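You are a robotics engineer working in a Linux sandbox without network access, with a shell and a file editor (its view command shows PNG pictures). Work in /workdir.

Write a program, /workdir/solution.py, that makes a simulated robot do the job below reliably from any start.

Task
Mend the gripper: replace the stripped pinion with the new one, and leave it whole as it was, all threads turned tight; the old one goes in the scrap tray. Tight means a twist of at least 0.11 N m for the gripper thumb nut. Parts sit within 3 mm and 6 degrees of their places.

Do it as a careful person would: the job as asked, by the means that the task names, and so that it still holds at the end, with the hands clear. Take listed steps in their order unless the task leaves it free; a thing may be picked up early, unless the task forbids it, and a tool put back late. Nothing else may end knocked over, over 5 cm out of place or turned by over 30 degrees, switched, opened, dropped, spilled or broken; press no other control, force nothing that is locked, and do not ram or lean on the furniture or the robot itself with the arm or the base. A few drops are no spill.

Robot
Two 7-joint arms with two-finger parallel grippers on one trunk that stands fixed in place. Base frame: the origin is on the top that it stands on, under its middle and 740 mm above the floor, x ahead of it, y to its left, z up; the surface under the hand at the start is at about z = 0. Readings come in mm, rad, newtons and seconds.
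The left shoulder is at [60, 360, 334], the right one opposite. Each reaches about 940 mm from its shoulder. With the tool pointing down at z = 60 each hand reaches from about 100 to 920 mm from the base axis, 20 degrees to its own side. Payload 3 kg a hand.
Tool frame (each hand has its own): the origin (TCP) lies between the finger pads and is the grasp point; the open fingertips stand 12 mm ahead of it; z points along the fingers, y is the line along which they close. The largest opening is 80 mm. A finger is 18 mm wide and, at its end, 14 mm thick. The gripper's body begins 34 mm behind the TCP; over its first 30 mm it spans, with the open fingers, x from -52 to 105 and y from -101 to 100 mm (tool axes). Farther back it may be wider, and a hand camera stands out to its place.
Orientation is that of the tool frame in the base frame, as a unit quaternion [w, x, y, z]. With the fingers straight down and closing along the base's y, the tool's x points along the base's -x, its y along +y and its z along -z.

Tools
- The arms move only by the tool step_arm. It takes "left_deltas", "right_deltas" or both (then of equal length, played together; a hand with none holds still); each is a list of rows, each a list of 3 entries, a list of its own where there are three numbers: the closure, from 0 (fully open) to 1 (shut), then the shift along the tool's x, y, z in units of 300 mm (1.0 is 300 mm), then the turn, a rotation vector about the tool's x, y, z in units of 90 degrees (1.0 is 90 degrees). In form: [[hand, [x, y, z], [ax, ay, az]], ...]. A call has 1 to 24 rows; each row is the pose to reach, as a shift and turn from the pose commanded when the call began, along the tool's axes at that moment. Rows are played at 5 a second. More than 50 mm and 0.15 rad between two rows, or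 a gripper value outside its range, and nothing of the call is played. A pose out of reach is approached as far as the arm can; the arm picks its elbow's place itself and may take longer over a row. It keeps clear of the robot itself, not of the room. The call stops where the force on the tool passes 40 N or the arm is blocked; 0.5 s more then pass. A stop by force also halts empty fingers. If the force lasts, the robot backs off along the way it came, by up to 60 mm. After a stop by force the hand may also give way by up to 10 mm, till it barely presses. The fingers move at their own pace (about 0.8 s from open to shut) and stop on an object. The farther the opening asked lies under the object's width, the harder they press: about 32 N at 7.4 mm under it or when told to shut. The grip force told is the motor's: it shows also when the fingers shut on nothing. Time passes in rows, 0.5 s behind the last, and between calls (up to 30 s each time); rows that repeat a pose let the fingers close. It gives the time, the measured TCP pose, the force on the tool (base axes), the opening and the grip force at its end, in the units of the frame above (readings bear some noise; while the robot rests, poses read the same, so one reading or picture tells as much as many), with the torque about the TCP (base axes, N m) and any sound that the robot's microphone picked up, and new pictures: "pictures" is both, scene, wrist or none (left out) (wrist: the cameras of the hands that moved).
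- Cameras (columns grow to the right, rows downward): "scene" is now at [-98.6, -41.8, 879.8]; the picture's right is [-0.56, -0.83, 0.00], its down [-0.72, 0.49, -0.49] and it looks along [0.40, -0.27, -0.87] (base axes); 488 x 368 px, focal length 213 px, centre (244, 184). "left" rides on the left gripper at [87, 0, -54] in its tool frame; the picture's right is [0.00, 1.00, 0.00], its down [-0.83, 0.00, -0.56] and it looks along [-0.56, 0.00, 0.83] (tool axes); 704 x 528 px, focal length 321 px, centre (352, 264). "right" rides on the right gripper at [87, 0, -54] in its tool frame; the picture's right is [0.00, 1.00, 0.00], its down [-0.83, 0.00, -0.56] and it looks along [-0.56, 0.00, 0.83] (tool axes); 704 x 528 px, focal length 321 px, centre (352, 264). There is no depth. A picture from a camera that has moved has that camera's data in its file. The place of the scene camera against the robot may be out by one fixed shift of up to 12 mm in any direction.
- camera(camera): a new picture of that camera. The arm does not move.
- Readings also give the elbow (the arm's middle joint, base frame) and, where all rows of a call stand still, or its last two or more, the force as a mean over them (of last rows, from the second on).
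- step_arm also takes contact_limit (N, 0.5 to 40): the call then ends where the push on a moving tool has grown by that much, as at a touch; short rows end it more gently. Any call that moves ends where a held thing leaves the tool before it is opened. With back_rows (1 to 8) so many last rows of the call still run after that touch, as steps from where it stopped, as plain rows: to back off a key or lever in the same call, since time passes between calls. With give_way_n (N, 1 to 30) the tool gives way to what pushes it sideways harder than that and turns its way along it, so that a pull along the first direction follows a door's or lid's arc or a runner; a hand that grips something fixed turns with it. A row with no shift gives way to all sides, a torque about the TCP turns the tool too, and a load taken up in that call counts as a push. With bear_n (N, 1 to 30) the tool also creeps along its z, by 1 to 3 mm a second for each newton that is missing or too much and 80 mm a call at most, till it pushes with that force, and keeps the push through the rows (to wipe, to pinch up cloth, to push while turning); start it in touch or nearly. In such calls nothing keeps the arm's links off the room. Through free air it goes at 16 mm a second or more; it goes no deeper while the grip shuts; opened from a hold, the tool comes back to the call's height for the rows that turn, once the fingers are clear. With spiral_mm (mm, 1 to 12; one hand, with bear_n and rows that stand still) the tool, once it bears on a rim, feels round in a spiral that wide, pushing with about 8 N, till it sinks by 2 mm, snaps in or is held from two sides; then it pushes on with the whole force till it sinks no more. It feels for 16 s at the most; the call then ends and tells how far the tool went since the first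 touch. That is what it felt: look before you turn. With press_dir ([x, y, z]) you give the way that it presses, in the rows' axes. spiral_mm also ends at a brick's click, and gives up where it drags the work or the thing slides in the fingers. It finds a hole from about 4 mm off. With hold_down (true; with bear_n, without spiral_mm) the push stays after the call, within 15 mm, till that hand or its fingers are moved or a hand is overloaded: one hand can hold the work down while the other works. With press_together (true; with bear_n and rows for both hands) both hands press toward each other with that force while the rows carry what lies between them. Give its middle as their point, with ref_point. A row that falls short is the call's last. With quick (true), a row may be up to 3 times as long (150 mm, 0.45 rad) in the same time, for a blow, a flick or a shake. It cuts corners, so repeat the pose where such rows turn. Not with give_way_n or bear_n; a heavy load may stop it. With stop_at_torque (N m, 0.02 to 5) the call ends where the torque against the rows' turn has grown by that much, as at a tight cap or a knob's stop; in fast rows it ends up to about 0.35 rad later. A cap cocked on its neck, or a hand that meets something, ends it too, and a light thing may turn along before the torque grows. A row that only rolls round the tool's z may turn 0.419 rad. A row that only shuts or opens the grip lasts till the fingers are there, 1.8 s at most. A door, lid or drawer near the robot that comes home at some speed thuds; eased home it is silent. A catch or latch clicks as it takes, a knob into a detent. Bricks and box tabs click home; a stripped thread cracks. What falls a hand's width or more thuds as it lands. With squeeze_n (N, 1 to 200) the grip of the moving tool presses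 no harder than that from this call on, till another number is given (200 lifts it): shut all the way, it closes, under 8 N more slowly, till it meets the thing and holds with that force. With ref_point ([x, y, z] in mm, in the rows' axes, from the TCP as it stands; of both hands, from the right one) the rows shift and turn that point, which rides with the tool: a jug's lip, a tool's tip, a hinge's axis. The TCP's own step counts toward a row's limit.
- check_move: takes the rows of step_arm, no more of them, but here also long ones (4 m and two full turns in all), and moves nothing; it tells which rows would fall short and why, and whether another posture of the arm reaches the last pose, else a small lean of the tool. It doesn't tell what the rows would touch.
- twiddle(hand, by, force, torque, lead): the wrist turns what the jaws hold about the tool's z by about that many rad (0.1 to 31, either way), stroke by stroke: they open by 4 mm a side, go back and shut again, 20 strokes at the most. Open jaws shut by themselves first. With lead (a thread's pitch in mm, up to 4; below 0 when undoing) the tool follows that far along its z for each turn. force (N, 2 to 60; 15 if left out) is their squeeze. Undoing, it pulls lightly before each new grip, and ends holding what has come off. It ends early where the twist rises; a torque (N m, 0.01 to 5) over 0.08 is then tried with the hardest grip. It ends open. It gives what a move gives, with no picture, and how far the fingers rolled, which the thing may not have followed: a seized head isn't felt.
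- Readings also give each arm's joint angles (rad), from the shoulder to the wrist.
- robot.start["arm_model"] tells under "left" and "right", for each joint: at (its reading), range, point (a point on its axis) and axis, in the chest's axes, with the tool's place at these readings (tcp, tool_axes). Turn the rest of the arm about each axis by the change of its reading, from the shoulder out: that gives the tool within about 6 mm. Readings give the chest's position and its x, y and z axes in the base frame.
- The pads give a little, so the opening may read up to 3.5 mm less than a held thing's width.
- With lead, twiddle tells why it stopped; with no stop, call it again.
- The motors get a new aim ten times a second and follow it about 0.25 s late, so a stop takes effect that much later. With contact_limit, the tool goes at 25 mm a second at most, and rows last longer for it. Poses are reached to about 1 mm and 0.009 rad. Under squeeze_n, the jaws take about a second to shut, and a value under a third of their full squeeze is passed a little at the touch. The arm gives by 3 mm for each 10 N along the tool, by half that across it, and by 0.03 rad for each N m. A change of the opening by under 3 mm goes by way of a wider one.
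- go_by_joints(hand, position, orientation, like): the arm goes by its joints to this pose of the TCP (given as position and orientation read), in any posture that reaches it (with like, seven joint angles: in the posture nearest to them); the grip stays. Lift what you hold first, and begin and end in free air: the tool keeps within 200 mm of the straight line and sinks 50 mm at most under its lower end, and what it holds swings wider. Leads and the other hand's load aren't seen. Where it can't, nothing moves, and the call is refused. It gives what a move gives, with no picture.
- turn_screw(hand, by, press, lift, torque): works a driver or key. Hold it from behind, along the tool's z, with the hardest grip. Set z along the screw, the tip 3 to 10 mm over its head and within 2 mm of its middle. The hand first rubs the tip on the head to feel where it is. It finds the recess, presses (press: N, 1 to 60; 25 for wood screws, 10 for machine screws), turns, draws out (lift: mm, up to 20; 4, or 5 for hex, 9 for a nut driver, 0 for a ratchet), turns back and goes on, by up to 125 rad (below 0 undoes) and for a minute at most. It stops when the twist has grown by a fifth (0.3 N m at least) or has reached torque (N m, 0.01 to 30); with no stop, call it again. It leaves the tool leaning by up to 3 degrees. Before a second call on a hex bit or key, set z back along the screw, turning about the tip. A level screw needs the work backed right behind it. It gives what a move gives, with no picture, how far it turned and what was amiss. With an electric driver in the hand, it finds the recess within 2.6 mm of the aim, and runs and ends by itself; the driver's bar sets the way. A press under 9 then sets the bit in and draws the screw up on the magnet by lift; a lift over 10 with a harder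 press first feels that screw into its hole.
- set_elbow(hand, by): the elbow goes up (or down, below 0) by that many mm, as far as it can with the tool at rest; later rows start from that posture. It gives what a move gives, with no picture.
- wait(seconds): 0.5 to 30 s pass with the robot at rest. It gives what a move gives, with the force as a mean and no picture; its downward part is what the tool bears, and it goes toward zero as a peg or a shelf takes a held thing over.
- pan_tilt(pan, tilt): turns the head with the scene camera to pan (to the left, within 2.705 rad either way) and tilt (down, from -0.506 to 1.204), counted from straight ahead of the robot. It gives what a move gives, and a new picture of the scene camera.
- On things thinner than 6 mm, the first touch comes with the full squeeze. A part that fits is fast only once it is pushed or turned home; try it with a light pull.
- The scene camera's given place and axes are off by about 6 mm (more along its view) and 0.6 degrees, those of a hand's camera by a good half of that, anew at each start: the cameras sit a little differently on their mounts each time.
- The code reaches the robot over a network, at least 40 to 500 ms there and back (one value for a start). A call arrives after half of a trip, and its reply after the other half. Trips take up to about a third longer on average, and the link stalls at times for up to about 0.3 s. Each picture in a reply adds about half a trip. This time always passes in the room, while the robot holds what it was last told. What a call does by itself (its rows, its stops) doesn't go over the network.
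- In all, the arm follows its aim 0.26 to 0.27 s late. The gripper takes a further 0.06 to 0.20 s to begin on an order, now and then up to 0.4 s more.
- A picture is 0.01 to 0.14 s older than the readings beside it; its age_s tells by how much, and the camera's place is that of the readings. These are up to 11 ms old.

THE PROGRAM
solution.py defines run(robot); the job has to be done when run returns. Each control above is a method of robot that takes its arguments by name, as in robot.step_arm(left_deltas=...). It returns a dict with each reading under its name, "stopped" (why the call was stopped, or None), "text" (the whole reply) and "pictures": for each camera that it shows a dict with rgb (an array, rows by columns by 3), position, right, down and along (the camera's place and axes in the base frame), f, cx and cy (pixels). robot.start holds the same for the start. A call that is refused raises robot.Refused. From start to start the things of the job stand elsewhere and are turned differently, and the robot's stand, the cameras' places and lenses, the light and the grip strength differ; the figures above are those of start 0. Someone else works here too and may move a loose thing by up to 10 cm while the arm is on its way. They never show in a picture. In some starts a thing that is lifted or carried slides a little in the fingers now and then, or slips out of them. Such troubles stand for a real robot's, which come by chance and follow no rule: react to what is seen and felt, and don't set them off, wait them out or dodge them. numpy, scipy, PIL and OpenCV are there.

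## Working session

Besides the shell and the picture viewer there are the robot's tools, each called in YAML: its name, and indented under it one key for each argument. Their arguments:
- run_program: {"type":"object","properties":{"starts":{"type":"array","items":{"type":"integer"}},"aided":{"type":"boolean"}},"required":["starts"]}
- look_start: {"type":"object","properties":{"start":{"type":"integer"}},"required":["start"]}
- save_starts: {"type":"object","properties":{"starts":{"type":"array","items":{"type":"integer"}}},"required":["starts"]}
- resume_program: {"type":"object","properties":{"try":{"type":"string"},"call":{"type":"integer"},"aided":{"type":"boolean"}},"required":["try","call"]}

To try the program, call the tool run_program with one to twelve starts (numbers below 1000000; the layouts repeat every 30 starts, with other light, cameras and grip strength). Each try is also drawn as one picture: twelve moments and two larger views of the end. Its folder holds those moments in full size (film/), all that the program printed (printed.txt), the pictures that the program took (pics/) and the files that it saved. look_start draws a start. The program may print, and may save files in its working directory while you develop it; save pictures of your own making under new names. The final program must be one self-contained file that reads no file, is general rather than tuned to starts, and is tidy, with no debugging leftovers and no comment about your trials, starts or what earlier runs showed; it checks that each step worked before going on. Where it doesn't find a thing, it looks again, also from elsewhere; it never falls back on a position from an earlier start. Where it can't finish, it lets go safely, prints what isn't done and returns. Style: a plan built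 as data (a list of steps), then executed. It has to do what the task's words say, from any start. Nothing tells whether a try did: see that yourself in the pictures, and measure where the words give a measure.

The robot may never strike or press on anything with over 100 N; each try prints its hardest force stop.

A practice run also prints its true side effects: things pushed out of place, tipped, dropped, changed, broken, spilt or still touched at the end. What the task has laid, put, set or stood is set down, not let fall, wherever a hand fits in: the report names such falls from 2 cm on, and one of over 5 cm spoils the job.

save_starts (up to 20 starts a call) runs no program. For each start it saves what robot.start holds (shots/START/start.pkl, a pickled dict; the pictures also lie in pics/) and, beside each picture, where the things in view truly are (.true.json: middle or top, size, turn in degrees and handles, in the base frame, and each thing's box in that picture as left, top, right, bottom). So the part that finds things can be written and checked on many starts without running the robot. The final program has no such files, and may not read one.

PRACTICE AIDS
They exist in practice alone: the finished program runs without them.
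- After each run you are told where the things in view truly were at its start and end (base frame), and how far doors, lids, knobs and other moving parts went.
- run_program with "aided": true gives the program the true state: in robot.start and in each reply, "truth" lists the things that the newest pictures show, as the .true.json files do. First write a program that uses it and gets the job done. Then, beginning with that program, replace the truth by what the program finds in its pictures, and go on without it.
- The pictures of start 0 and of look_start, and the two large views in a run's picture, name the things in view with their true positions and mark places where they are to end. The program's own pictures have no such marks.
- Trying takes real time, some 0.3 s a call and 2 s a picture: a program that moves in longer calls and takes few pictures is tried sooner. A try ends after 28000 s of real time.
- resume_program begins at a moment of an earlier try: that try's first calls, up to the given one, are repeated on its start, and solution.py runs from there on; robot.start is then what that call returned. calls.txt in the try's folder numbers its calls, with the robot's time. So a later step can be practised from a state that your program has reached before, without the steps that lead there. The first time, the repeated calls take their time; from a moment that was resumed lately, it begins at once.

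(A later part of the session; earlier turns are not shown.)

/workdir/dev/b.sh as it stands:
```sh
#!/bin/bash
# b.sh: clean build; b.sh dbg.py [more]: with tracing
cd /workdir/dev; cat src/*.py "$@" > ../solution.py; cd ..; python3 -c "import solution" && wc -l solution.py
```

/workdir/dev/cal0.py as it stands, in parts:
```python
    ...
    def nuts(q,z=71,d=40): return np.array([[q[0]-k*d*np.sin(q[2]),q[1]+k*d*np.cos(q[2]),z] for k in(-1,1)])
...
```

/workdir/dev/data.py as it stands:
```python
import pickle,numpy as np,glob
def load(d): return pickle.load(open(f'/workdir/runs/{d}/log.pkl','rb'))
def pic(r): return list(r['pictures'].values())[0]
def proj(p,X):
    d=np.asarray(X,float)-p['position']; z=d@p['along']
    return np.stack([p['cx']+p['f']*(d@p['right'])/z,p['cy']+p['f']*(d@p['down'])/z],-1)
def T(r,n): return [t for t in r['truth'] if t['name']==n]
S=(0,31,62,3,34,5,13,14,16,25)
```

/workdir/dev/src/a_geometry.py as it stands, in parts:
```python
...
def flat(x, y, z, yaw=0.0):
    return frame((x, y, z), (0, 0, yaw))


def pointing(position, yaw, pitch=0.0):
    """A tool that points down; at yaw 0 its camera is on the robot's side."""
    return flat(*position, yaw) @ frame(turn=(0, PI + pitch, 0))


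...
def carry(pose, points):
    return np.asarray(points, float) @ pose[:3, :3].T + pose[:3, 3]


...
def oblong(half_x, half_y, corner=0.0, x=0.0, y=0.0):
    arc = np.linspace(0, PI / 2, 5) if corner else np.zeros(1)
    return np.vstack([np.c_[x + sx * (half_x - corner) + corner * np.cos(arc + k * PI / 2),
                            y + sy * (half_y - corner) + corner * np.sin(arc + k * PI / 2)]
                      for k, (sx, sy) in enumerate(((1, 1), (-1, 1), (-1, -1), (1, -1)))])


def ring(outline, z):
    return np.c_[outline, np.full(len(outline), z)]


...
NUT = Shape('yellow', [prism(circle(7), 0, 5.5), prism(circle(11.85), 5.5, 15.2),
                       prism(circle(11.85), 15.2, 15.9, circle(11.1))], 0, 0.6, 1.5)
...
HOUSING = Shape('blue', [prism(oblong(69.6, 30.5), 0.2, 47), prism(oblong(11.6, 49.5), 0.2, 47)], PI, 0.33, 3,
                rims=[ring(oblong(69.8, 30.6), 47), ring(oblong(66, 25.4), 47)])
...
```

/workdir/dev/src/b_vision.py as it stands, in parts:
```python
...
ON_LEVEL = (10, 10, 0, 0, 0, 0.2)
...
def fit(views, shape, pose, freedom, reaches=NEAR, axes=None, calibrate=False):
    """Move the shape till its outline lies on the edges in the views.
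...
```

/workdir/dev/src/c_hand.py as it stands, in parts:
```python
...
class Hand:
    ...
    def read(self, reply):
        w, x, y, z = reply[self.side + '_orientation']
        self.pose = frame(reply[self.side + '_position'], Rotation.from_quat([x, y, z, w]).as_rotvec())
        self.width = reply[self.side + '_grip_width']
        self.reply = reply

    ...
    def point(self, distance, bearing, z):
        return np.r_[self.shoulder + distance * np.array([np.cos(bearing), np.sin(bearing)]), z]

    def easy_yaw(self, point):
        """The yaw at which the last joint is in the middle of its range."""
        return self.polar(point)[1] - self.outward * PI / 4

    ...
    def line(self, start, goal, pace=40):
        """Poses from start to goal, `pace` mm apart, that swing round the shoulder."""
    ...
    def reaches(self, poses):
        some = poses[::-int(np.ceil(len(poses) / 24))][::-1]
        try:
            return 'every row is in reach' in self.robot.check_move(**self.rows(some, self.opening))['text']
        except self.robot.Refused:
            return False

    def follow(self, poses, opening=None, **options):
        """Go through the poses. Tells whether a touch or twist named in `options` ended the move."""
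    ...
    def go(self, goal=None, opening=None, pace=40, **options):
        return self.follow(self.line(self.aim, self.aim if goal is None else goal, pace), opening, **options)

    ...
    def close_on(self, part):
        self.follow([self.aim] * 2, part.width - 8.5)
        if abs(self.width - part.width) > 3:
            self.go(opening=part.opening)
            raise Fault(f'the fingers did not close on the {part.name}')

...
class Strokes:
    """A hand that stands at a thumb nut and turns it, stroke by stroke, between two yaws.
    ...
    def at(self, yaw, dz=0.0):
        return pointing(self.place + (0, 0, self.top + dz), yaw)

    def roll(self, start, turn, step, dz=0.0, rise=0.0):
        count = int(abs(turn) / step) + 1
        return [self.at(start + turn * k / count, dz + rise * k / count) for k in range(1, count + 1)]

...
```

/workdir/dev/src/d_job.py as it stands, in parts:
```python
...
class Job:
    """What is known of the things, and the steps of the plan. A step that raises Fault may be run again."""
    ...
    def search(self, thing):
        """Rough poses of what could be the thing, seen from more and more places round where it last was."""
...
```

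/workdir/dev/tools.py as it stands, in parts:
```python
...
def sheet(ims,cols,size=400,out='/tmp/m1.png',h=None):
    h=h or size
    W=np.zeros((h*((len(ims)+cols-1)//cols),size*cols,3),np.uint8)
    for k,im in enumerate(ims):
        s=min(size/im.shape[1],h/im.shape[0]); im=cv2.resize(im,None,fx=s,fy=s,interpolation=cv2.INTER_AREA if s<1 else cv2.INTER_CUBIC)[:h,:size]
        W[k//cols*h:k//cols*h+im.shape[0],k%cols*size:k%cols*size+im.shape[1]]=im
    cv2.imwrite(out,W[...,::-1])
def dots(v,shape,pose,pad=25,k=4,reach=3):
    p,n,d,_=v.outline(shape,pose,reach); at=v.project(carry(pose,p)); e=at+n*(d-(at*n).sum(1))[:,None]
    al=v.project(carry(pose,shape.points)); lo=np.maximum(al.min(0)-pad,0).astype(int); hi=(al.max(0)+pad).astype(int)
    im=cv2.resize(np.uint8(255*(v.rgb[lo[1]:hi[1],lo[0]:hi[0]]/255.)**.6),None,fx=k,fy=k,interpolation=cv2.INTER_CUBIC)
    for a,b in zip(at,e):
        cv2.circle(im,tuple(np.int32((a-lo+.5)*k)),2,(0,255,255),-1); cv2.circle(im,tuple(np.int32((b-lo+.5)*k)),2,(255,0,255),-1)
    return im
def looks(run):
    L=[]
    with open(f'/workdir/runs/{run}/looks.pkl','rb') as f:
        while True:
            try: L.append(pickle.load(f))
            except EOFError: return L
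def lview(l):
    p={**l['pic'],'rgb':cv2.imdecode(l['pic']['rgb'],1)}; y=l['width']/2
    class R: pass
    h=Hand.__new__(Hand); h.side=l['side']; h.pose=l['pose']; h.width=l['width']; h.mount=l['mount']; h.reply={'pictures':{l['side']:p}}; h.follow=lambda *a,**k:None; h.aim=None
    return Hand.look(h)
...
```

```bash
cd /workdir/dev; cat > sm.py <<'E'
import sys,re,glob
for d in sorted(glob.glob('/workdir/runs/%s_start*'%sys.argv[1]),key=lambda d:int(d.split('start')[1])):
    L=open(d+'/out.txt').read().split('\n'); out=[]; last=None; step=''
    for l in L:
        if 'survey' not in l and 'worker' in l: out.append(l.split('worker ')[1][0].upper())
        if 'STEP' in l: step=''.join(w[0] for w in l.split('STEP ')[1].replace('the ','').split())
        m=re.search(r'track gripper housing . -> True q\S+ #\d+ \((\S+) (\S+) \S+ y(\S+)',l)
        if m:
            y=float(m[3])
            if last is not None and abs(y-last)>2.5: out.append('%+.0f'%((y-last+90)%180-90))
            last=y
        if 'span' in l: a,b=map(float,re.search(r'span (\S+)\.\.(\S+)',l).groups()); out.append('[%s %.1f]'%(step,b-a) if b-a<3.1 else '[%s]'%step)
        if 'jaw_places' in l: out.append('J'+re.sub(r'\s+',' ',l.split('->')[1].strip()))
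        if 'shift_jaw' in l: out.append('shift')
        if 'bear_n' in l: out.append('rub:'+step+'@%s'%re.search(r'\[\S+ \S+ (\S+)\]',l)[1])
        if 'FAULT' in l: out.append('F!')
        if 'END' in l: out.append(l.split()[0]+'s '+l.split('drift')[1])
    print(d.split('_')[1],' '.join(out))
E
python3 sm.py 017; cd ../runs; grep -A4 "STEP check" 017_start5/out.txt | head -6 | cut -c1-200;  grep -A4 "STEP check" 017_start21/out.txt | head -6| cut -c1-200; grep -B3 -A1 "FAULT" 017_start13/out.txt | cut -c1-250; grep -B2 -A14 "FAULT" 017_start26/out.txt | grep -v " x " | cut -c1-200
```

```text
start1 L J[-0.2 0. ] [toftn] +6 [tostn 1.4] +7 J[-0.8 0.4] shift -8 J[0.2 0.6] rub:pinp@61.9 [softn] -3 [sostn 1.4] -3 [tftn] [tstn 1.0] J[ 0.6 -1.2] shift J[0.5 0.7] 1470.8s  (2.3 -7.0 0.0 y-2.0 t0)
start3 R J[ 0.4 -0.2] [toftn] +16 [tostn] +14 F! F! F! F! F! 425.4s  (-0.1 0.7 0.0 y31.2 t0)
start4 L J[-0.2 -0.1] F! F! F! F! F! 132.7s  (-0.0 0.0 0.0 y0.0 t0)
start5 R J[ 0.2 -0.1] [toftn] +10 [tostn] +4 J[ 0.3 -0.3] shift -13 J[ 0.6 -1.8] shift J[ 0.8 -0.1] rub:pinp@62.0 rub:softn@76.0 [softn] rub:sostn@76.8 [sostn] -4 [tftn] [tstn] -3 J[-0.3 0. ] F! F! F! F! F! 1091.0s  (2.9 4.6 0.0 y-3.1 t0)
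start9 R J[-0.3 0.2] [toftn] +12 [tostn] +3 F! J[-0.5 -0.4] shift -11 J[-0.4 0.2] rub:pinp@62.1 rub:softn@76.4 [softn] -11 rub:sostn@77.0 [sostn] -23 [tftn] [tstn] +3 J[ 0.6 -0.8] shift +23 J[ 0.6 -0.9] 1214.1s  (15.9 -6.1 0.0 y-5.0 t0)
start13 R J[-0.2 0.2] [toftn] F! [toftn] F! [toftn 2.4] +12 [tostn] +7 J[-0.6 -0.4] shift -17 J[-0.6 0.2] rub:pinp@72.0 rub:pinp@62.1 rub:pobb@62.0 [softn 1.8] -11 rub:sostn@76.2 [sostn] -6 [tftn 1.8] [tstn] J[-0.8 -0. ] shift +13 J[-1.3 -0.1] 1088.8s  (1.9 6.8 0.0 y-0.3 t0)
start14 R J[ 0. -0.3] F! F! F! F! F! 66.2s  (-0.3 -0.1 0.0 y0.1 t0)
start16 R J[ 0.5 -0.2] [toftn] +14 [tostn] +16 J[-0.6 -0.6] shift -20 J[-0.2 -0.4] rub:pinp@62.5 rub:softn@76.7 [softn] [sostn] -4 [tftn] [tstn] J[-1.1 -1.4] shift J[ 0.5 -1.6] shift J[ 0.7 -0.5] 1107.8s  (-7.0 -3.0 0.0 y2.1 t0)
start21 R J[ 0.1 -0.4] [toftn] +17 [tostn] +14 J[ 0.3 -0.3] shift -20 J[ 0.9 -0.6] shift -12 J[ 0.8 -1. ] rub:pinp@63.3 [softn] -13 rub:sostn@76.3 [sostn] -3 [tftn] [tstn] J[-0.2 -1.2] shift +15 J[-0.2 -1.9] shift J[-0.4 -0.1] F! F! F! F! F! 1021.0s  (2.8 4.1 0.0 y-0.2 t0)
start26 L J[-0. -0.] [toftn 1.8] [tostn] +7 F! J[-0.6 -0.9] rub:pinp@62.5 F! rub:pobb@61.7 rub:softn@76.1 [softn 1.4] -4 [sostn] [tftn 1.4] [tstn] J[-1.6 -0.7] shift J[-0.1 -0.6] 1569.2s  (-7.3 -4.7 0.0 y3.2 t0)
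start28 R J[ 0.3 -0.3] [toftn] F! [toftn] F! [toftn] F! [toftn] F! [toftn] F! F! F! F! 285.6s  (2.3 -7.6 0.0 y-0.8 t0)
start29 L J[ 0.1 -0.3] [toftn] +4 [tostn] +10 J[-0.1 -0.9] shift -10 J[-1. 0.6] rub:pinp@63.3 rub:pobb@61.0 [softn] -18 rub:sostn@76.3 [sostn] -20 [tftn] [tstn] J[-2.2 -1.7] shift +23 J[-2.2 -1.8] shift +13 J[-1.4 -2.1] shift J[-1.4 -0.7] shift J[ 0.2 -0.6] 1171.1s  (-1.3 -13.8 0.0 y-0.4 t0)
1072.8 c759   STEP check the mended gripper
1072.8 c759   inspect 
1075.6 c762    track gripper housing . -> True q0.60 #56 (276.1 37.9 0.0 y90.2 t0) err[-0.9 -0.1 -0. ] y0 T0 jaws[-12.8, 13.1]
1075.6 c762    check_seat first thumb nut . -> None q0.53 #56 err[-0.9 -0.3  5.9] y0 T0
1075.6 c762   FAULT check the mended gripper the first thumb nut is not screwed home
--
1005.1 c808   STEP check the mended gripper
1005.1 c808   inspect 
1007.5 c811    track gripper housing . -> True q0.65 #57 (296.6 65.6 0.0 y91.3 t0) err[-0.4  0.6 -0. ] y0 T0 jaws[-14.4, 12.2]
1007.5 c811    check_seat first thumb nut . -> None q0.48 #57 err[-0.4  0.7  5.9] y0 T0
1007.5 c811   FAULT check the mended gripper the first thumb nut is not screwed home
--
  60.3 c65      span 0.7..3.9 top 71.0 z 73.4
  67.4 c71      track gripper housing . -> True q0.49 #12 (124.7 126.0 0.0 y33.9 t0) err[ 0.7  0.  -0. ] y-0 T0 jaws[-14.4, 12.4]
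  72.8 c74         ! {}  [100.8, 160.2, 73.7] yaw 3.08 F [-0.8, -3.4, 9.3] w 22.6
  72.8 c74    FAULT take off the first thumb nut a pose was out of reach
  72.8 c74    recover 
--
  92.4 c111     span 0.9..4.1 top 71.0 z 72.1
  99.6 c117     track gripper housing . -> True q0.47 #14 (124.8 127.7 0.0 y34.5 t0) err[ 0.8  0.7 -0. ] y0 T0 jaws[-14.0, 12.7]
 105.0 c120        ! {}  [100.0, 161.7, 73.6] yaw 3.02 F [-0.7, -4.0, 8.3] w 22.8
 105.0 c120   FAULT take off the first thumb nut a pose was out of reach
 105.0 c120   recover 
 655.0 c406     lift stripped pinion (235.8 31.1 0.0 y133.9 t0) -> None w14.8 f20 hold[-0.2  0.  25.9] tool(238.1 29.7 75.1 y-136.3 t0)
 661.0 c408       ! {} row 23 (right hand): the held thing left the tool;  [378.7, -409.7, 79.3] yaw 2.46 F [0.6, 0.9, 0.6] w 7.4
 661.0 c408   FAULT put the stripped pinion in the scrap tray the stripped pinion slipped out of the fingers
 661.0 c408   recover 
 664.0 c410   STEP put the stripped pinion in the scrap tray
 664.0 c410   scrap stripped pinion
 671.5 c413     track scrap tray . -> True q0.66 #31 (375.2 -451.0 0.0 y110.1 t0) err[ 0.2 -0.   0. ] y1 T0 
 671.5 c413    in_tray stripped pinion -> False 
 671.5 c413    pick_up stripped pinion
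 671.5 c413     find stripped pinion .
 675.2 c416      examine stripped pinion -> False q0.66 #32 (378.7 -409.7 0.0 y-0.0 t0) err[-22.3 -94.7   0.1] y-13 T0
 693.8 c428      examine stripped pinion -> True q0.57 #36 (401.7 -315.0 0.0 y13.0 t0) err[ 0.7 -0.   0. ] y0 T0
 702.6 c431     track stripped pinion . -> True q0.64 #37 (401.5 -314.8 0.0 y12.7 t0) err[0.5 0.2 0. ] y-0 T0 
 720.8 c445     lift stripped pinion (401.5 -314.8 0.0 y12.7 t0) -> None w15.1 f20 hold[-0.3  0.  26.3] tool(402.0 -316.0 76.1 y12.5 t0)
 724.9 c448    track scrap tray . -> False q0.31 #38 (375.2 -451.0 0.0 y110.1 t0) err[ 0.2 -0.   0. ] y1 T0 
 724.9 c448    find scrap tray
 732.5 c454     track scrap tray . -> True q0.70 #40 (375.0 -451.0 0.0 y110.2 t0) err[-0.  0. -0.] y1 T0 
--
 838.9 c509     pick_up bearing bridge
 843.6 c512      track bearing bridge . -> True q0.83 #50 (370.7 -105.4 0.0 y-135.4 t0) err[-0.3 -0.4 -0.2] y-0 T0 
 862.3 c526   FAULT put on the bearing bridge the bearing bridge slipped out of the fingers
 862.3 c526   recover 
 865.5 c528   STEP put on the bearing bridge
 865.5 c528   install bearing bridge
 865.5 c528    fetch bearing bridge
 865.5 c528     pick_up bearing bridge
 865.5 c528      find bearing bridge .
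 882.0 c537       examine bearing bridge -> True q0.80 #53 (369.1 -106.9 0.0 y44.9 t0) err[ 0.1  0.1 -0.2] y-0 T0
 886.2 c540      track bearing bridge . -> True q0.85 #54 (368.9 -106.9 0.0 y44.8 t0) err[-0.1  0.1 -0.2] y-0 T0 
 900.1 c550      lift bearing bridge (368.9 -106.9 0.0 y44.8 t0) -> None w27.1 f23 hold[27.7  0.  15.3] tool(350.3 -126.1 66.5 y-135.0 t0)
 900.1 c550    put_in bearing bridge
 904.9 c553     track gripper housing . -> True q0.57 #55 (172.5 -172.4 0.0 y129.4 t0) err[-0.5 -0.4 -0. ] y0 T0 jaws[-12.2, 12.1]
 904.9 c553     check_hold . -> None q0.66 #55 hold[27.3 -0.  15.9] err[-0.6 -0.8 -0.7] y0 T0
 914.5 c560        ! {'contact_limit': 3} row 4 (left hand): the force on the tool changed by [151.0, -190.9, 81.3] yaw -2.46 F [0.3, 0.0, -0.8] w 27.1
 920.2 c561        ! {'bear_n': 4}  [151.7, -189.3, 61.7] yaw -2.45 F [-0.3, 0.0, 5.2] w 27.1
```

```bash
cd /workdir/dev; cat > x3.py <<'E'

def run(robot):
    np.set_printoptions(precision=2, suppress=True, linewidth=220)
    job = Job(robot)
    if job.hands[1].pose[2, 3] < 100:
        hand = job.hands[1]; nut = job.nuts[0]; hand.opening = nut.opening
        s = Strokes(hand, nut, 71, 0.8, 4.0)
        def st():
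            r = hand.reply; return 'F%s d%s' % (np.array(r['right_wrist_force']), hand.pose[:3, 3] - s.at(0)[:3, 3])
        print('joints', hand.reply['right_joint angles'], [j['range'] for j in robot.start['arm_model']['right']['joints']] if 'arm_model' in robot.start and 'joints' in robot.start['arm_model']['right'] else '')
        for rep in range(2):
            hand.go(s.at(2.2)); hand.close_on(nut)
            try:
                for d in range(1, 9):
                    hand.go(s.at(2.2, -d)); print(d, st())
            except Fault as f: print(f)
            hand.go(s.at(2.2)); hand.go(opening=31)
        for k in range(3):
            for a, b in ((2.4, 0.85), (0.85, 3.95), (3.95, 2.4)):
                hand.follow(s.roll(a, b - a, 0.4)); print(b, hand.reply['right_joint angles'], hand.reply['right_elbow'], st())
        try: hand.go(s.at(1.62)); hand.go(s.at(1.62, 62), pace=15)
        except Fault as f: print(hand.reply['text'][:400])
        print(hand.reply['right_joint angles'])
    else:
        left, right = job.hands
        H = flat(209, -229, 0, np.radians(85))
        for bearing, dist, z in ((-1.75, 580, 430), (-1.75, 780, 430), (-1.4, 700, 430), (-1.0, 700, 430), (-1.57, 450, 430), (-2.1, 700, 430), (-2.4, 700, 430)):
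            goal = pointing(right.point(dist, bearing, z), bearing)
            if not right.reaches(right.line(right.aim, goal)): print('no', bearing, dist); continue
            right.go(goal)
            p = carry(H, (0, 40, 73)); e = left.easy_yaw(p)
            ok = ''.join('.+'[left.reaches(left.line(left.aim, pointing(p + (0, 0, 62), e + k * .4)) + [pointing(p, e + k * .4)])] for k in range(-6, 7))
            print(bearing, dist, ok, right.reply['right_joint angles'], right.reply['right_elbow'])
E
./b.sh x3.py; python3 - <<'E'
import pickle
s=pickle.load(open('/workdir/shots/0/start.pkl','rb'))
m=s['arm_model']['right']
print(type(m), list(m) if isinstance(m,dict) else len(m))
for j in m['joints']: print(j)
E
```

```text
1324 solution.py
<class 'dict'> ['at', 'range', 'point', 'axis', 'slides', 'tcp', 'tool_axes']Traceback (most recent call last):
  File "<stdin>", line 5, in <module>
KeyError: 'joints'
```

resume_program:
  try: "017_start28"
  call: 54

```text
start 28: the program ran to its end; ended at 108 s after 35 calls; force stops 0; side effects: none; picture: runs/018_start28/film.png
truly, at the start (base frame, mm): gripper housing middle [316.0, -118.0, 33.0], turned -89.0 degrees; gripper jaw middle [308.0, -131.0, 65.0], turned -89.0 degrees; gripper jaw middle [324.0, -104.0, 65.0], turned 91.0 degrees; pinion middle [323.0, 143.0, 17.0], turned -67.0 degrees; bearing bridge middle [316.0, -118.0, 51.0], turned -89.0 degrees; grip scrap tray top [320.0, -403.0, 4.0], turned -82.0 degrees; gripper leaflet middle [579.0, -216.0, 133.0], turned -75.0 degrees; scrap tray middle [320.0, -403.0, 12.0], turned -82.0 degrees; pinion board middle [370.0, 107.0, 7.0], turned -113.0 degrees
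truly, at the end (base frame, mm): gripper housing middle [317.0, -117.0, 33.0], turned -90.0 degrees; gripper jaw middle [309.0, -130.0, 65.0], turned -91.0 degrees; gripper jaw middle [325.0, -106.0, 65.0], turned 90.0 degrees; pinion middle [323.0, 143.0, 17.0], turned -67.0 degrees; bearing bridge middle [317.0, -117.0, 51.0], turned -90.0 degrees; gripper thumb nut middle [277.0, -117.0, 63.0], turned -91.0 degrees; gripper thumb nut middle [357.0, -118.0, 63.0], turned -90.0 degrees; stripped pinion middle [317.0, -117.0, 48.0], turned -93.0 degrees; pinion board middle [370.0, 107.0, 7.0], turned -113.0 degrees; gripper leaflet middle [579.0, -216.0, 133.0], turned -75.0 degrees; scrap tray middle [320.0, -403.0, 12.0], turned -82.0 degrees
joints [0.152, 0.049, 0.639, 2.944, -0.169, 0.159, -1.47] 
1 F[-3.7 -3.1 12.9] d[0.  0.2 0.9]
2 F[-4.4 -4.4 15.6] d[0.6 0.9 0.5]
3 F[-5.5 -2.4 18.7] d[0.6 0.9 0.3]
4 F[-4.8 -2.8 19.8] d[ 0.4  0.8 -2.1]
5 F[-4.8 -3.6 20.6] d[ 0.3  0.7 -3. ]
6 F[-3.7 -4.8 23.8] d[ 0.3  0.7 -3. ]
7 F[-5.1 -4.2 23.2] d[ 0.4  0.8 -3.1]
8 F[-6.3 -5.  30.6] d[ 0.6  1.  -3.1]
1 F[-1.  -0.4  3.5] d[0.8 0.  0.4]
2 F[-3.  -3.7 12.3] d[1.  0.2 0.3]
3 F[-4.9 -3.  18.5] d[ 1.1  0.1 -0.1]
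4 F[-4.2 -2.1 19.9] d[ 1.4  0.  -0.8]
5 F[-5.9 -1.5 19.7] d[ 1.3  0.2 -1.5]
6 F[-0.4 -6.6 19.7] d[ 1.1  0.3 -2.9]
7 F[-5.  -6.2 28.9] d[ 1.1  0.3 -3. ]
8 F[-5.5 -7.2 34.4] d[ 1.1  0.3 -3. ]
0.85 [0.321, 0.04, 0.485, 2.941, -0.129, 0.168, 0.091] [128.8, -293.7, 648.8] F[0.3 0.8 0. ] d[0.4 1.2 1.3]
3.95 [-0.206, 0.075, 0.944, 2.93, -0.346, 0.183, -2.882] [144.2, -310.7, 643.1] F[ 0.5 -0.2 -0.6] d[1.2 0.1 0.3]
2.4 [0.07, 0.051, 0.714, 2.939, -0.199, 0.169, -1.41] [132.3, -299.6, 645.5] F[ 0.5 -0.5  0.4] d[-0.3  0.6  0.2]
0.85 [0.269, 0.047, 0.527, 2.941, -0.148, 0.161, 0.101] [130.9, -293.3, 646.3] F[ 0.2  0.1 -0.5] d[ 1.3  0.6 -0.2]
3.95 [-0.155, 0.072, 0.901, 2.929, -0.333, 0.18, -2.88] [141.0, -308.2, 646.5] F[ 0.4 -0.4 -0.1] d[1.8 0.9 0.4]
2.4 [0.077, 0.045, 0.714, 2.939, -0.161, 0.175, -1.442] [131.1, -301.3, 646.9] F[ 0.   0.2 -0.2] d[0.8 0.2 1.1]
0.85 [0.265, 0.049, 0.525, 2.939, -0.157, 0.166, 0.099] [133.3, -296.7, 644.3] F[-0.6 -0.6 -0.2] d[ 1.4 -0.7 -0.9]
3.95 [-0.176, 0.086, 0.902, 2.925, -0.403, 0.18, -2.836] [146.0, -310.7, 649.4] F[0.3 0.1 0.3] d[ 1.   0.9 -1.1]
2.4 [0.079, 0.054, 0.703, 2.939, -0.199, 0.168, -1.419] [136.1, -302.6, 646.2] F[ 0.3 -0.1 -0.4] d[ 0.2  0.4 -0.3]
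[0.264, -0.279, 0.688, 2.944, 0.424, 0.45, -1.072]
```

resume_program:
  try: "017_start4"
  call: 33

```text
start 4: the program ran to its end; ended at 121 s after 91 calls; force stops 0; side effects: none; picture: runs/019_start4/film.png
truly, at the start (base frame, mm): gripper housing middle [209.0, -229.0, 33.0], turned -95.0 degrees; gripper jaw middle [200.0, -242.0, 65.0], turned -95.0 degrees; gripper jaw middle [218.0, -216.0, 65.0], turned 85.0 degrees; pinion middle [258.0, -16.0, 12.0], turned 122.0 degrees; bearing bridge middle [209.0, -229.0, 51.0], turned -95.0 degrees; grip scrap tray top [286.0, -404.0, 4.0], turned -62.0 degrees; gripper leaflet middle [527.0, -102.0, 133.0], turned -88.0 degrees; scrap tray middle [286.0, -404.0, 12.0], turned -62.0 degrees; pinion board middle [321.0, 88.0, 7.0], turned -82.0 degrees
truly, at the end (base frame, mm): gripper housing middle [209.0, -229.0, 33.0], turned -95.0 degrees; gripper jaw middle [200.0, -242.0, 65.0], turned -95.0 degrees; gripper jaw middle [218.0, -216.0, 65.0], turned 85.0 degrees; pinion middle [258.0, -16.0, 12.0], turned 122.0 degrees; bearing bridge middle [209.0, -229.0, 51.0], turned -95.0 degrees; gripper thumb nut middle [169.0, -226.0, 63.0], turned -95.0 degrees; gripper thumb nut middle [249.0, -232.0, 63.0], turned -95.0 degrees; stripped pinion middle [209.0, -229.0, 48.0], turned -95.0 degrees; scrap tray middle [286.0, -404.0, 12.0], turned -62.0 degrees; gripper leaflet middle [527.0, -102.0, 133.0], turned -88.0 degrees; pinion board middle [321.0, 88.0, 7.0], turned -82.0 degrees
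-1.75 580 ............. [-1.044, 0.077, -0.731, 1.742, 0.052, 1.342, -0.038] [55.2, -460.6, 644.6]
no -1.75 780
-1.4 700 ............. [-1.089, 0.56, -0.485, 1.089, 0.246, 1.55, -0.113] [134.0, -581.9, 559.6]
-1.0 700 ............. [-0.78, 0.529, -0.344, 1.11, 0.168, 1.531, -0.086] [204.5, -538.1, 567.6]
-1.57 450 ............. [-0.949, -0.391, -0.539, 2.164, -0.204, 1.319, 0.168] [-7.6, -340.1, 654.7]
-2.1 700 ....++++..... [-1.621, 0.656, -0.808, 1.047, 0.457, 1.607, -0.201] [-11.5, -596.9, 551.6]
-2.4 700 ....++++..... [-1.861, 0.644, -0.878, 1.1, 0.482, 1.593, -0.213] [-64.4, -562.6, 554.4]
```

```bash
cd /workdir/runs; cat 018_start28/printed.txt | cut -c1-420; cat 019_start4/printed.txt
```

```text
joints [0.152, 0.049, 0.639, 2.944, -0.169, 0.159, -1.47] 
1 F[-3.7 -3.1 12.9] d[0.  0.2 0.9]
2 F[-4.4 -4.4 15.6] d[0.6 0.9 0.5]
3 F[-5.5 -2.4 18.7] d[0.6 0.9 0.3]
4 F[-4.8 -2.8 19.8] d[ 0.4  0.8 -2.1]
5 F[-4.8 -3.6 20.6] d[ 0.3  0.7 -3. ]
6 F[-3.7 -4.8 23.8] d[ 0.3  0.7 -3. ]
7 F[-5.1 -4.2 23.2] d[ 0.4  0.8 -3.1]
8 F[-6.3 -5.  30.6] d[ 0.6  1.  -3.1]
1 F[-1.  -0.4  3.5] d[0.8 0.  0.4]
2 F[-3.  -3.7 12.3] d[1.  0.2 0.3]
3 F[-4.9 -3.  18.5] d[ 1.1  0.1 -0.1]
4 F[-4.2 -2.1 19.9] d[ 1.4  0.  -0.8]
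5 F[-5.9 -1.5 19.7] d[ 1.3  0.2 -1.5]
6 F[-0.4 -6.6 19.7] d[ 1.1  0.3 -2.9]
7 F[-5.  -6.2 28.9] d[ 1.1  0.3 -3. ]
8 F[-5.5 -7.2 34.4] d[ 1.1  0.3 -3. ]
0.85 [0.321, 0.04, 0.485, 2.941, -0.129, 0.168, 0.091] [128.8, -293.7, 648.8] F[0.3 0.8 0. ] d[0.4 1.2 1.3]
3.95 [-0.206, 0.075, 0.944, 2.93, -0.346, 0.183, -2.882] [144.2, -310.7, 643.1] F[ 0.5 -0.2 -0.6] d[1.2 0.1 0.3]
2.4 [0.07, 0.051, 0.714, 2.939, -0.199, 0.169, -1.41] [132.3, -299.6, 645.5] F[ 0.5 -0.5  0.4] d[-0.3  0.6  0.2]
0.85 [0.269, 0.047, 0.527, 2.941, -0.148, 0.161, 0.101] [130.9, -293.3, 646.3] F[ 0.2  0.1 -0.5] d[ 1.3  0.6 -0.2]
3.95 [-0.155, 0.072, 0.901, 2.929, -0.333, 0.18, -2.88] [141.0, -308.2, 646.5] F[ 0.4 -0.4 -0.1] d[1.8 0.9 0.4]
2.4 [0.077, 0.045, 0.714, 2.939, -0.161, 0.175, -1.442] [131.1, -301.3, 646.9] F[ 0.   0.2 -0.2] d[0.8 0.2 1.1]
0.85 [0.265, 0.049, 0.525, 2.939, -0.157, 0.166, 0.099] [133.3, -296.7, 644.3] F[-0.6 -0.6 -0.2] d[ 1.4 -0.7 -0.9]
3.95 [-0.176, 0.086, 0.902, 2.925, -0.403, 0.18, -2.836] [146.0, -310.7, 649.4] F[0.3 0.1 0.3] d[ 1.   0.9 -1.1]
2.4 [0.079, 0.054, 0.703, 2.939, -0.199, 0.168, -1.419] [136.1, -302.6, 646.2] F[ 0.3 -0.1 -0.4] d[ 0.2  0.4 -0.3]
[0.264, -0.279, 0.688, 2.944, 0.424, 0.45, -1.072]
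-1.75 580 ............. [-1.044, 0.077, -0.731, 1.742, 0.052, 1.342, -0.038] [55.2, -460.6, 644.6]
no -1.75 780
-1.4 700 ............. [-1.089, 0.56, -0.485, 1.089, 0.246, 1.55, -0.113] [134.0, -581.9, 559.6]
-1.0 700 ............. [-0.78, 0.529, -0.344, 1.11, 0.168, 1.531, -0.086] [204.5, -538.1, 567.6]
-1.57 450 ............. [-0.949, -0.391, -0.539, 2.164, -0.204, 1.319, 0.168] [-7.6, -340.1, 654.7]
-2.1 700 ....++++..... [-1.621, 0.656, -0.808, 1.047, 0.457, 1.607, -0.201] [-11.5, -596.9, 551.6]
-2.4 700 ....++++..... [-1.861, 0.644, -0.878, 1.1, 0.482, 1.593, -0.213] [-64.4, -562.6, 554.4]
```

```bash
cd /workdir/dev; cat > t12.py <<'E'
from tools import *
ims=[]
for r in ('017_start14','017_start1','017_start5'):
    with open(f'/workdir/runs/{r}/states.pkl','rb') as f: b=pickle.load(f)
    L=looks(r); tr={t['name']:t for l in L for t in l['truth']}
    t=tr['gripper leaflet']; print(t)
    im=np.dstack([np.clip(b['heights']*1.5,0,255),np.clip(b['room']*2,0,120),np.zeros_like(b['room'])]).astype(np.uint8)
    im=cv2.resize(im,None,fx=4,fy=4,interpolation=cv2.INTER_NEAREST)
    px=lambda p:(int((p[1]+750)/5*4+2),int((p[0]-100)/5*4+2))
    for t in tr.values():
        P=carry(flat(*t['centre'],np.radians(t['yaw'])),ring(oblong(t['size'][0]/2,t['size'][1]/2),0))
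        cv2.polylines(im,[np.int32([px(p) for p in P])],True,(255,255,255),1)
    ims.append(im[::-1,::-1][:,250:950])
L=looks('017_start14'); ims.append(cv2.imdecode(L[10]['pic']['rgb'],1))
for r,n in (('017_start5',56),('017_start21',57)):
    l=looks(r)[n-1]; v=lview(l); h=fit([v],HOUSING,l['housing'],ON_LEVEL).pose
    ims.append(dots(v,NUT,h@flat(0,40,55),pad=60,k=3))
sheet(ims,3,520,h=400)
E
python3 t12.py
```

```text
{'name': 'gripper leaflet', 'centre': [576.0, -206.0, 133.0], 'size': [420.0, 193.0, 265.0], 'yaw': -90.0, 'tilt': 0, 'foot_top_z': [0.0, 265.0]}Traceback (most recent call last):
  File "/workdir/dev/t12.py", line 11, in <module>
    P=carry(flat(*t['centre'],np.radians(t['yaw'])),ring(oblong(t['size'][0]/2,t['size'][1]/2),0))
                  ~^^^^^^^^^^
KeyError: 'centre'
```

```bash
cd /workdir/dev; sed -i "s/    for t in tr.values():/    for t in [t for t in tr.values() if 'centre' in t]:/" t12.py; python3 t12.py
```

```text
{'name': 'gripper leaflet', 'centre': [576.0, -206.0, 133.0], 'size': [420.0, 193.0, 265.0], 'yaw': -90.0, 'tilt': 0, 'foot_top_z': [0.0, 265.0]}
{'name': 'gripper leaflet', 'centre': [493.0, -269.0, 133.0], 'size': [420.0, 193.0, 265.0], 'yaw': -90.0, 'tilt': 0, 'foot_top_z': [0.0, 265.0]}
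{'name': 'gripper leaflet', 'centre': [599.0, 38.0, 133.0], 'size': [420.0, 193.0, 265.0], 'yaw': -92.0, 'tilt': 0, 'foot_top_z': [0.0, 265.0]}
```

View /tmp/m1.png

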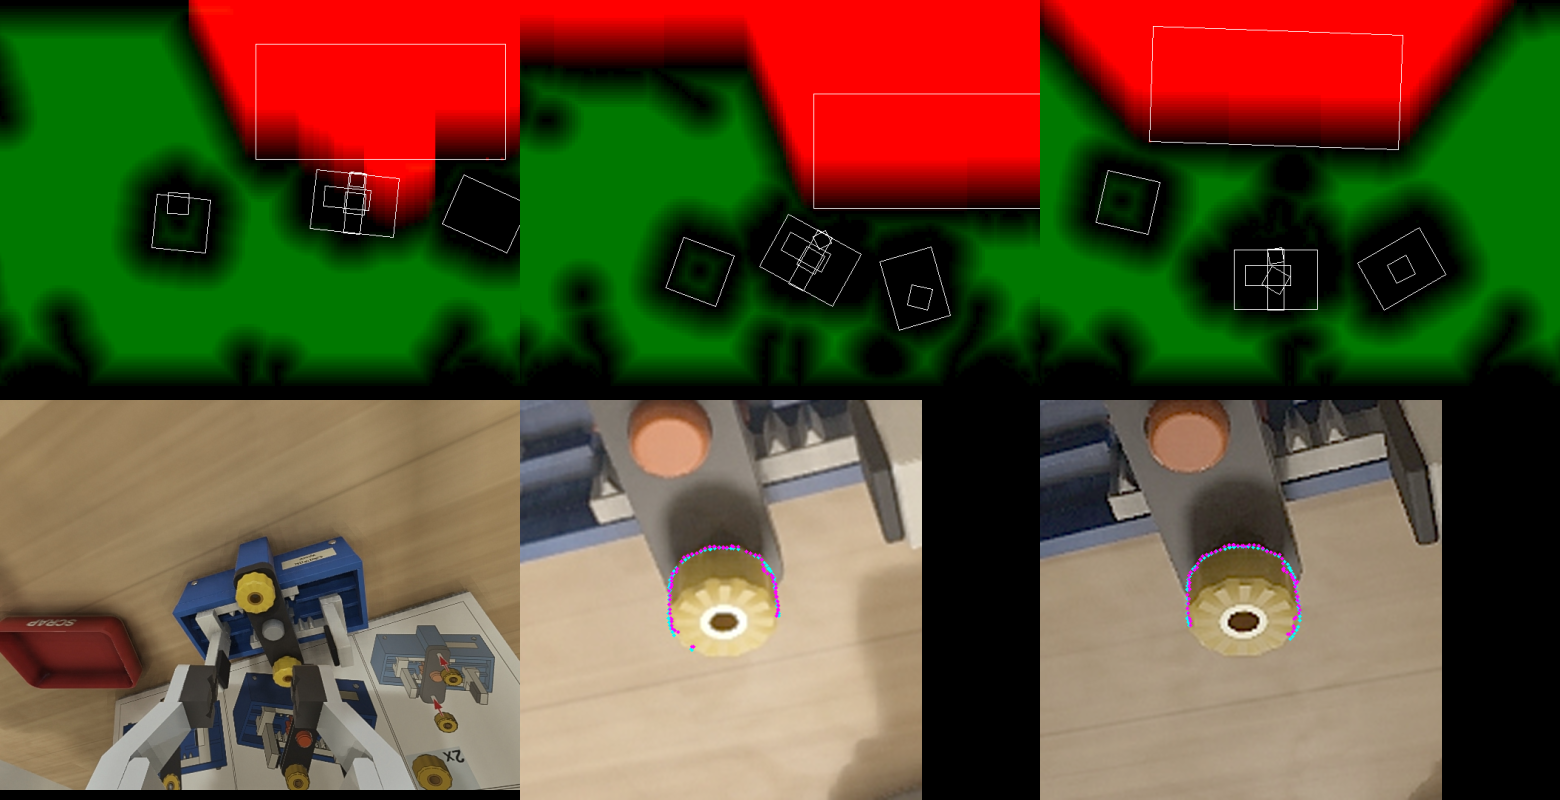

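```bash
cd /workdir/dev; ls; wc -l src/*; cat b.sh; cat ed.py; cat src/a_geometry.py
```

```text
b.sh
base.py
cal0.py
cal007.pkl
data.py
dbg.py
dims.py
ed.py
exp1.py
exp2.py
feat.py
hand.py
mech1.py
mech2.py
mech3.py
mont.py
shapes.py
sm.py
src
src_014
t1.py
t10.py
t11.py
t12.py
t2.py
t2x.py
t3.py
t4.py
t5.py
t6.py
t7.py
t8.py
t9.py
tools.py
vis.py
vis0.py
x1.py
x2.py
x3.py
  141 src/a_geometry.py
  218 src/b_vision.py
  195 src/c_hand.py
  737 src/d_job.py
 1291 total
#!/bin/bash
# b.sh: clean build; b.sh dbg.py [more]: with tracing
cd /workdir/dev; cat src/*.py "$@" > ../solution.py; cd ..; python3 -c "import solution" && wc -l solution.py
A, B, C, D = ['/workdir/dev/src/' + n for n in ('a_geometry.py', 'b_vision.py', 'c_hand.py', 'd_job.py')]
def sub(path, old, new):
    s = open(path).read()
    assert s.count(old) == 1, (path, old[:60], s.count(old))
    open(path, 'w').write(s.replace(old, new))
def cut(path, start, end, new):
    s = open(path).read()
    assert s.count(start) == 1, (path, start[:60], s.count(start))
    a = s.index(start); b = s.index(end, a)
    open(path, 'w').write(s[:a] + new + s[b:])
"""Mend the gripper on the bench: put the new pinion in place of the stripped one.

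The hand cameras find the things by colour and measure them by fitting their outlines.
Lengths are in mm and angles in rad; a pose is a 4 x 4 matrix in the base frame.
"""
from dataclasses import dataclass
from functools import cache
from itertools import chain

import cv2
import numpy as np
from numpy.linalg import inv, norm
from scipy import ndimage
from scipy.optimize import least_squares
from scipy.spatial.transform import Rotation

PI = np.pi


class Fault(Exception):
    """A step has not worked out; it may be tried again."""


# ---------------------------------------------------------------- Poses

def frame(position=(0, 0, 0), turn=(0, 0, 0)):
    pose = np.eye(4)
    pose[:3, :3] = Rotation.from_rotvec(turn).as_matrix()
    pose[:3, 3] = position
    return pose


def flat(x, y, z, yaw=0.0):
    return frame((x, y, z), (0, 0, yaw))


def pointing(position, yaw, pitch=0.0):
    """A tool that points down; at yaw 0 its camera is on the robot's side."""
    return flat(*position, yaw) @ frame(turn=(0, PI + pitch, 0))


def raised(pose, by):
    return frame((0, 0, by)) @ pose


def drawn_back(tool, by):
    return tool @ frame((0, 0, -by))


def carry(pose, points):
    return np.asarray(points, float) @ pose[:3, :3].T + pose[:3, 3]


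def heading(pose):
    return np.arctan2(-pose[0, 1], pose[1, 1])


def tilt(pose):
    return np.arccos(np.clip(pose[2, 2], -1, 1))


def rotvec(pose):
    return Rotation.from_matrix(pose[:3, :3]).as_rotvec()


def apart(a, b):
    return norm(a[:2, 3] - b[:2, 3])


def wrap(angle, period=2 * PI):
    return (angle + period / 2) % period - period / 2


# ---------------------------------------------------------------- Shapes

def circle(radius, x=0.0):
    angles = np.arange(24) * PI / 12
    return np.c_[x + radius * np.cos(angles), radius * np.sin(angles)]


def oblong(half_x, half_y, corner=0.0, x=0.0, y=0.0):
    arc = np.linspace(0, PI / 2, 5) if corner else np.zeros(1)
    return np.vstack([np.c_[x + sx * (half_x - corner) + corner * np.cos(arc + k * PI / 2),
                            y + sy * (half_y - corner) + corner * np.sin(arc + k * PI / 2)]
                      for k, (sx, sy) in enumerate(((1, 1), (-1, 1), (-1, -1), (1, -1)))])


def ring(outline, z):
    return np.c_[outline, np.full(len(outline), z)]


def prism(outline, low, high, upper=None):
    return np.stack([ring(outline, low), ring(outline if upper is None else upper, high)])


def sides(corners):
    return list(zip(corners, np.roll(corners, 1, 0)))


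def along_edges(edges, spacing):
    """Points along the edges, and the edges' direction at each."""
    points, tangents = [], []
    for a, b in edges:
        n = int(np.ceil(norm(b - a) / spacing))
        points += [a + (b - a) * (i + 0.5) / n for i in range(n)]
        tangents += [(b - a) / norm(b - a)] * n
    return np.array(points), np.array(tangents)


class Shape:
    """A thing's looks: convex solids of one colour, with bores through them and sharp rims on them.

    It looks the same again after a turn by `period` (0: round). `fair` is the share of its
    outline that a picture has to bear out.
    """

    def __init__(self, colour, solids, period, fair, spacing, bores=(), rims=()):
        self.colour, self.solids, self.bores, self.period, self.fair = colour, solids, bores, period, fair
        self.edges = along_edges([edge for low, high in [*solids, *bores]
                                  for edge in [*zip(low, high), *sides(low), *sides(high)]], spacing)
        self.rims = along_edges([edge for rim in rims for edge in sides(rim)], spacing) if rims else None
        self.points = self.edges[0]
        self.height = self.points[:, 2].max()
        self.radius = norm(self.points[:, :2], axis=1).max()
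        self.yaws = np.arange(0, period, PI / 12) if period else [0.0]


TOOTH = np.array([[12.2, -2.05], [14.5, -1.85], [17.3, -0.65], [17.3, 0.65], [14.5, 1.85], [12.2, 2.05]])
GEAR = [prism(circle(12.8), 1, 9.5), prism(circle(7.9), 9.5, 23), prism(circle(7.9), 23, 24.1, circle(6.8)),
        *(carry(flat(0, 0, 0, k * PI / 6), prism(TOOTH, 1, 9.5)) for k in range(12))]
NEW_PINION = Shape('orange', GEAR, PI / 6, 0.55, 1.2)
OLD_PINION = Shape('grey', GEAR, PI / 6, 0.4, 1.2)
NUT = Shape('yellow', [prism(circle(7), 0, 5.5), prism(circle(11.85), 5.5, 15.2),
                       prism(circle(11.85), 15.2, 15.9, circle(11.1))], 0, 0.6, 1.5)
BRIDGE = Shape('black', [prism(oblong(50, 14, 6), 0.3, 7.7)], PI, 0.4, 2,
               bores=[prism(circle(radius, x), 0.3, 7.7) for radius, x in ((3.5, -40), (8.3, 0), (3.5, 40))])
HOUSING = Shape('blue', [prism(oblong(69.6, 30.5), 0.2, 47), prism(oblong(11.6, 49.5), 0.2, 47)], PI, 0.33, 3,
                rims=[ring(oblong(69.8, 30.6), 47), ring(oblong(66, 25.4), 47)])
JAW = Shape('white', [prism(oblong(4, 9, x=42), 93.5, 94)], 2 * PI, 0.42, 1)
TRAY = Shape('red', [prism(oblong(60, 45, 10), 0, 24)], PI, 0.35, 3)
```

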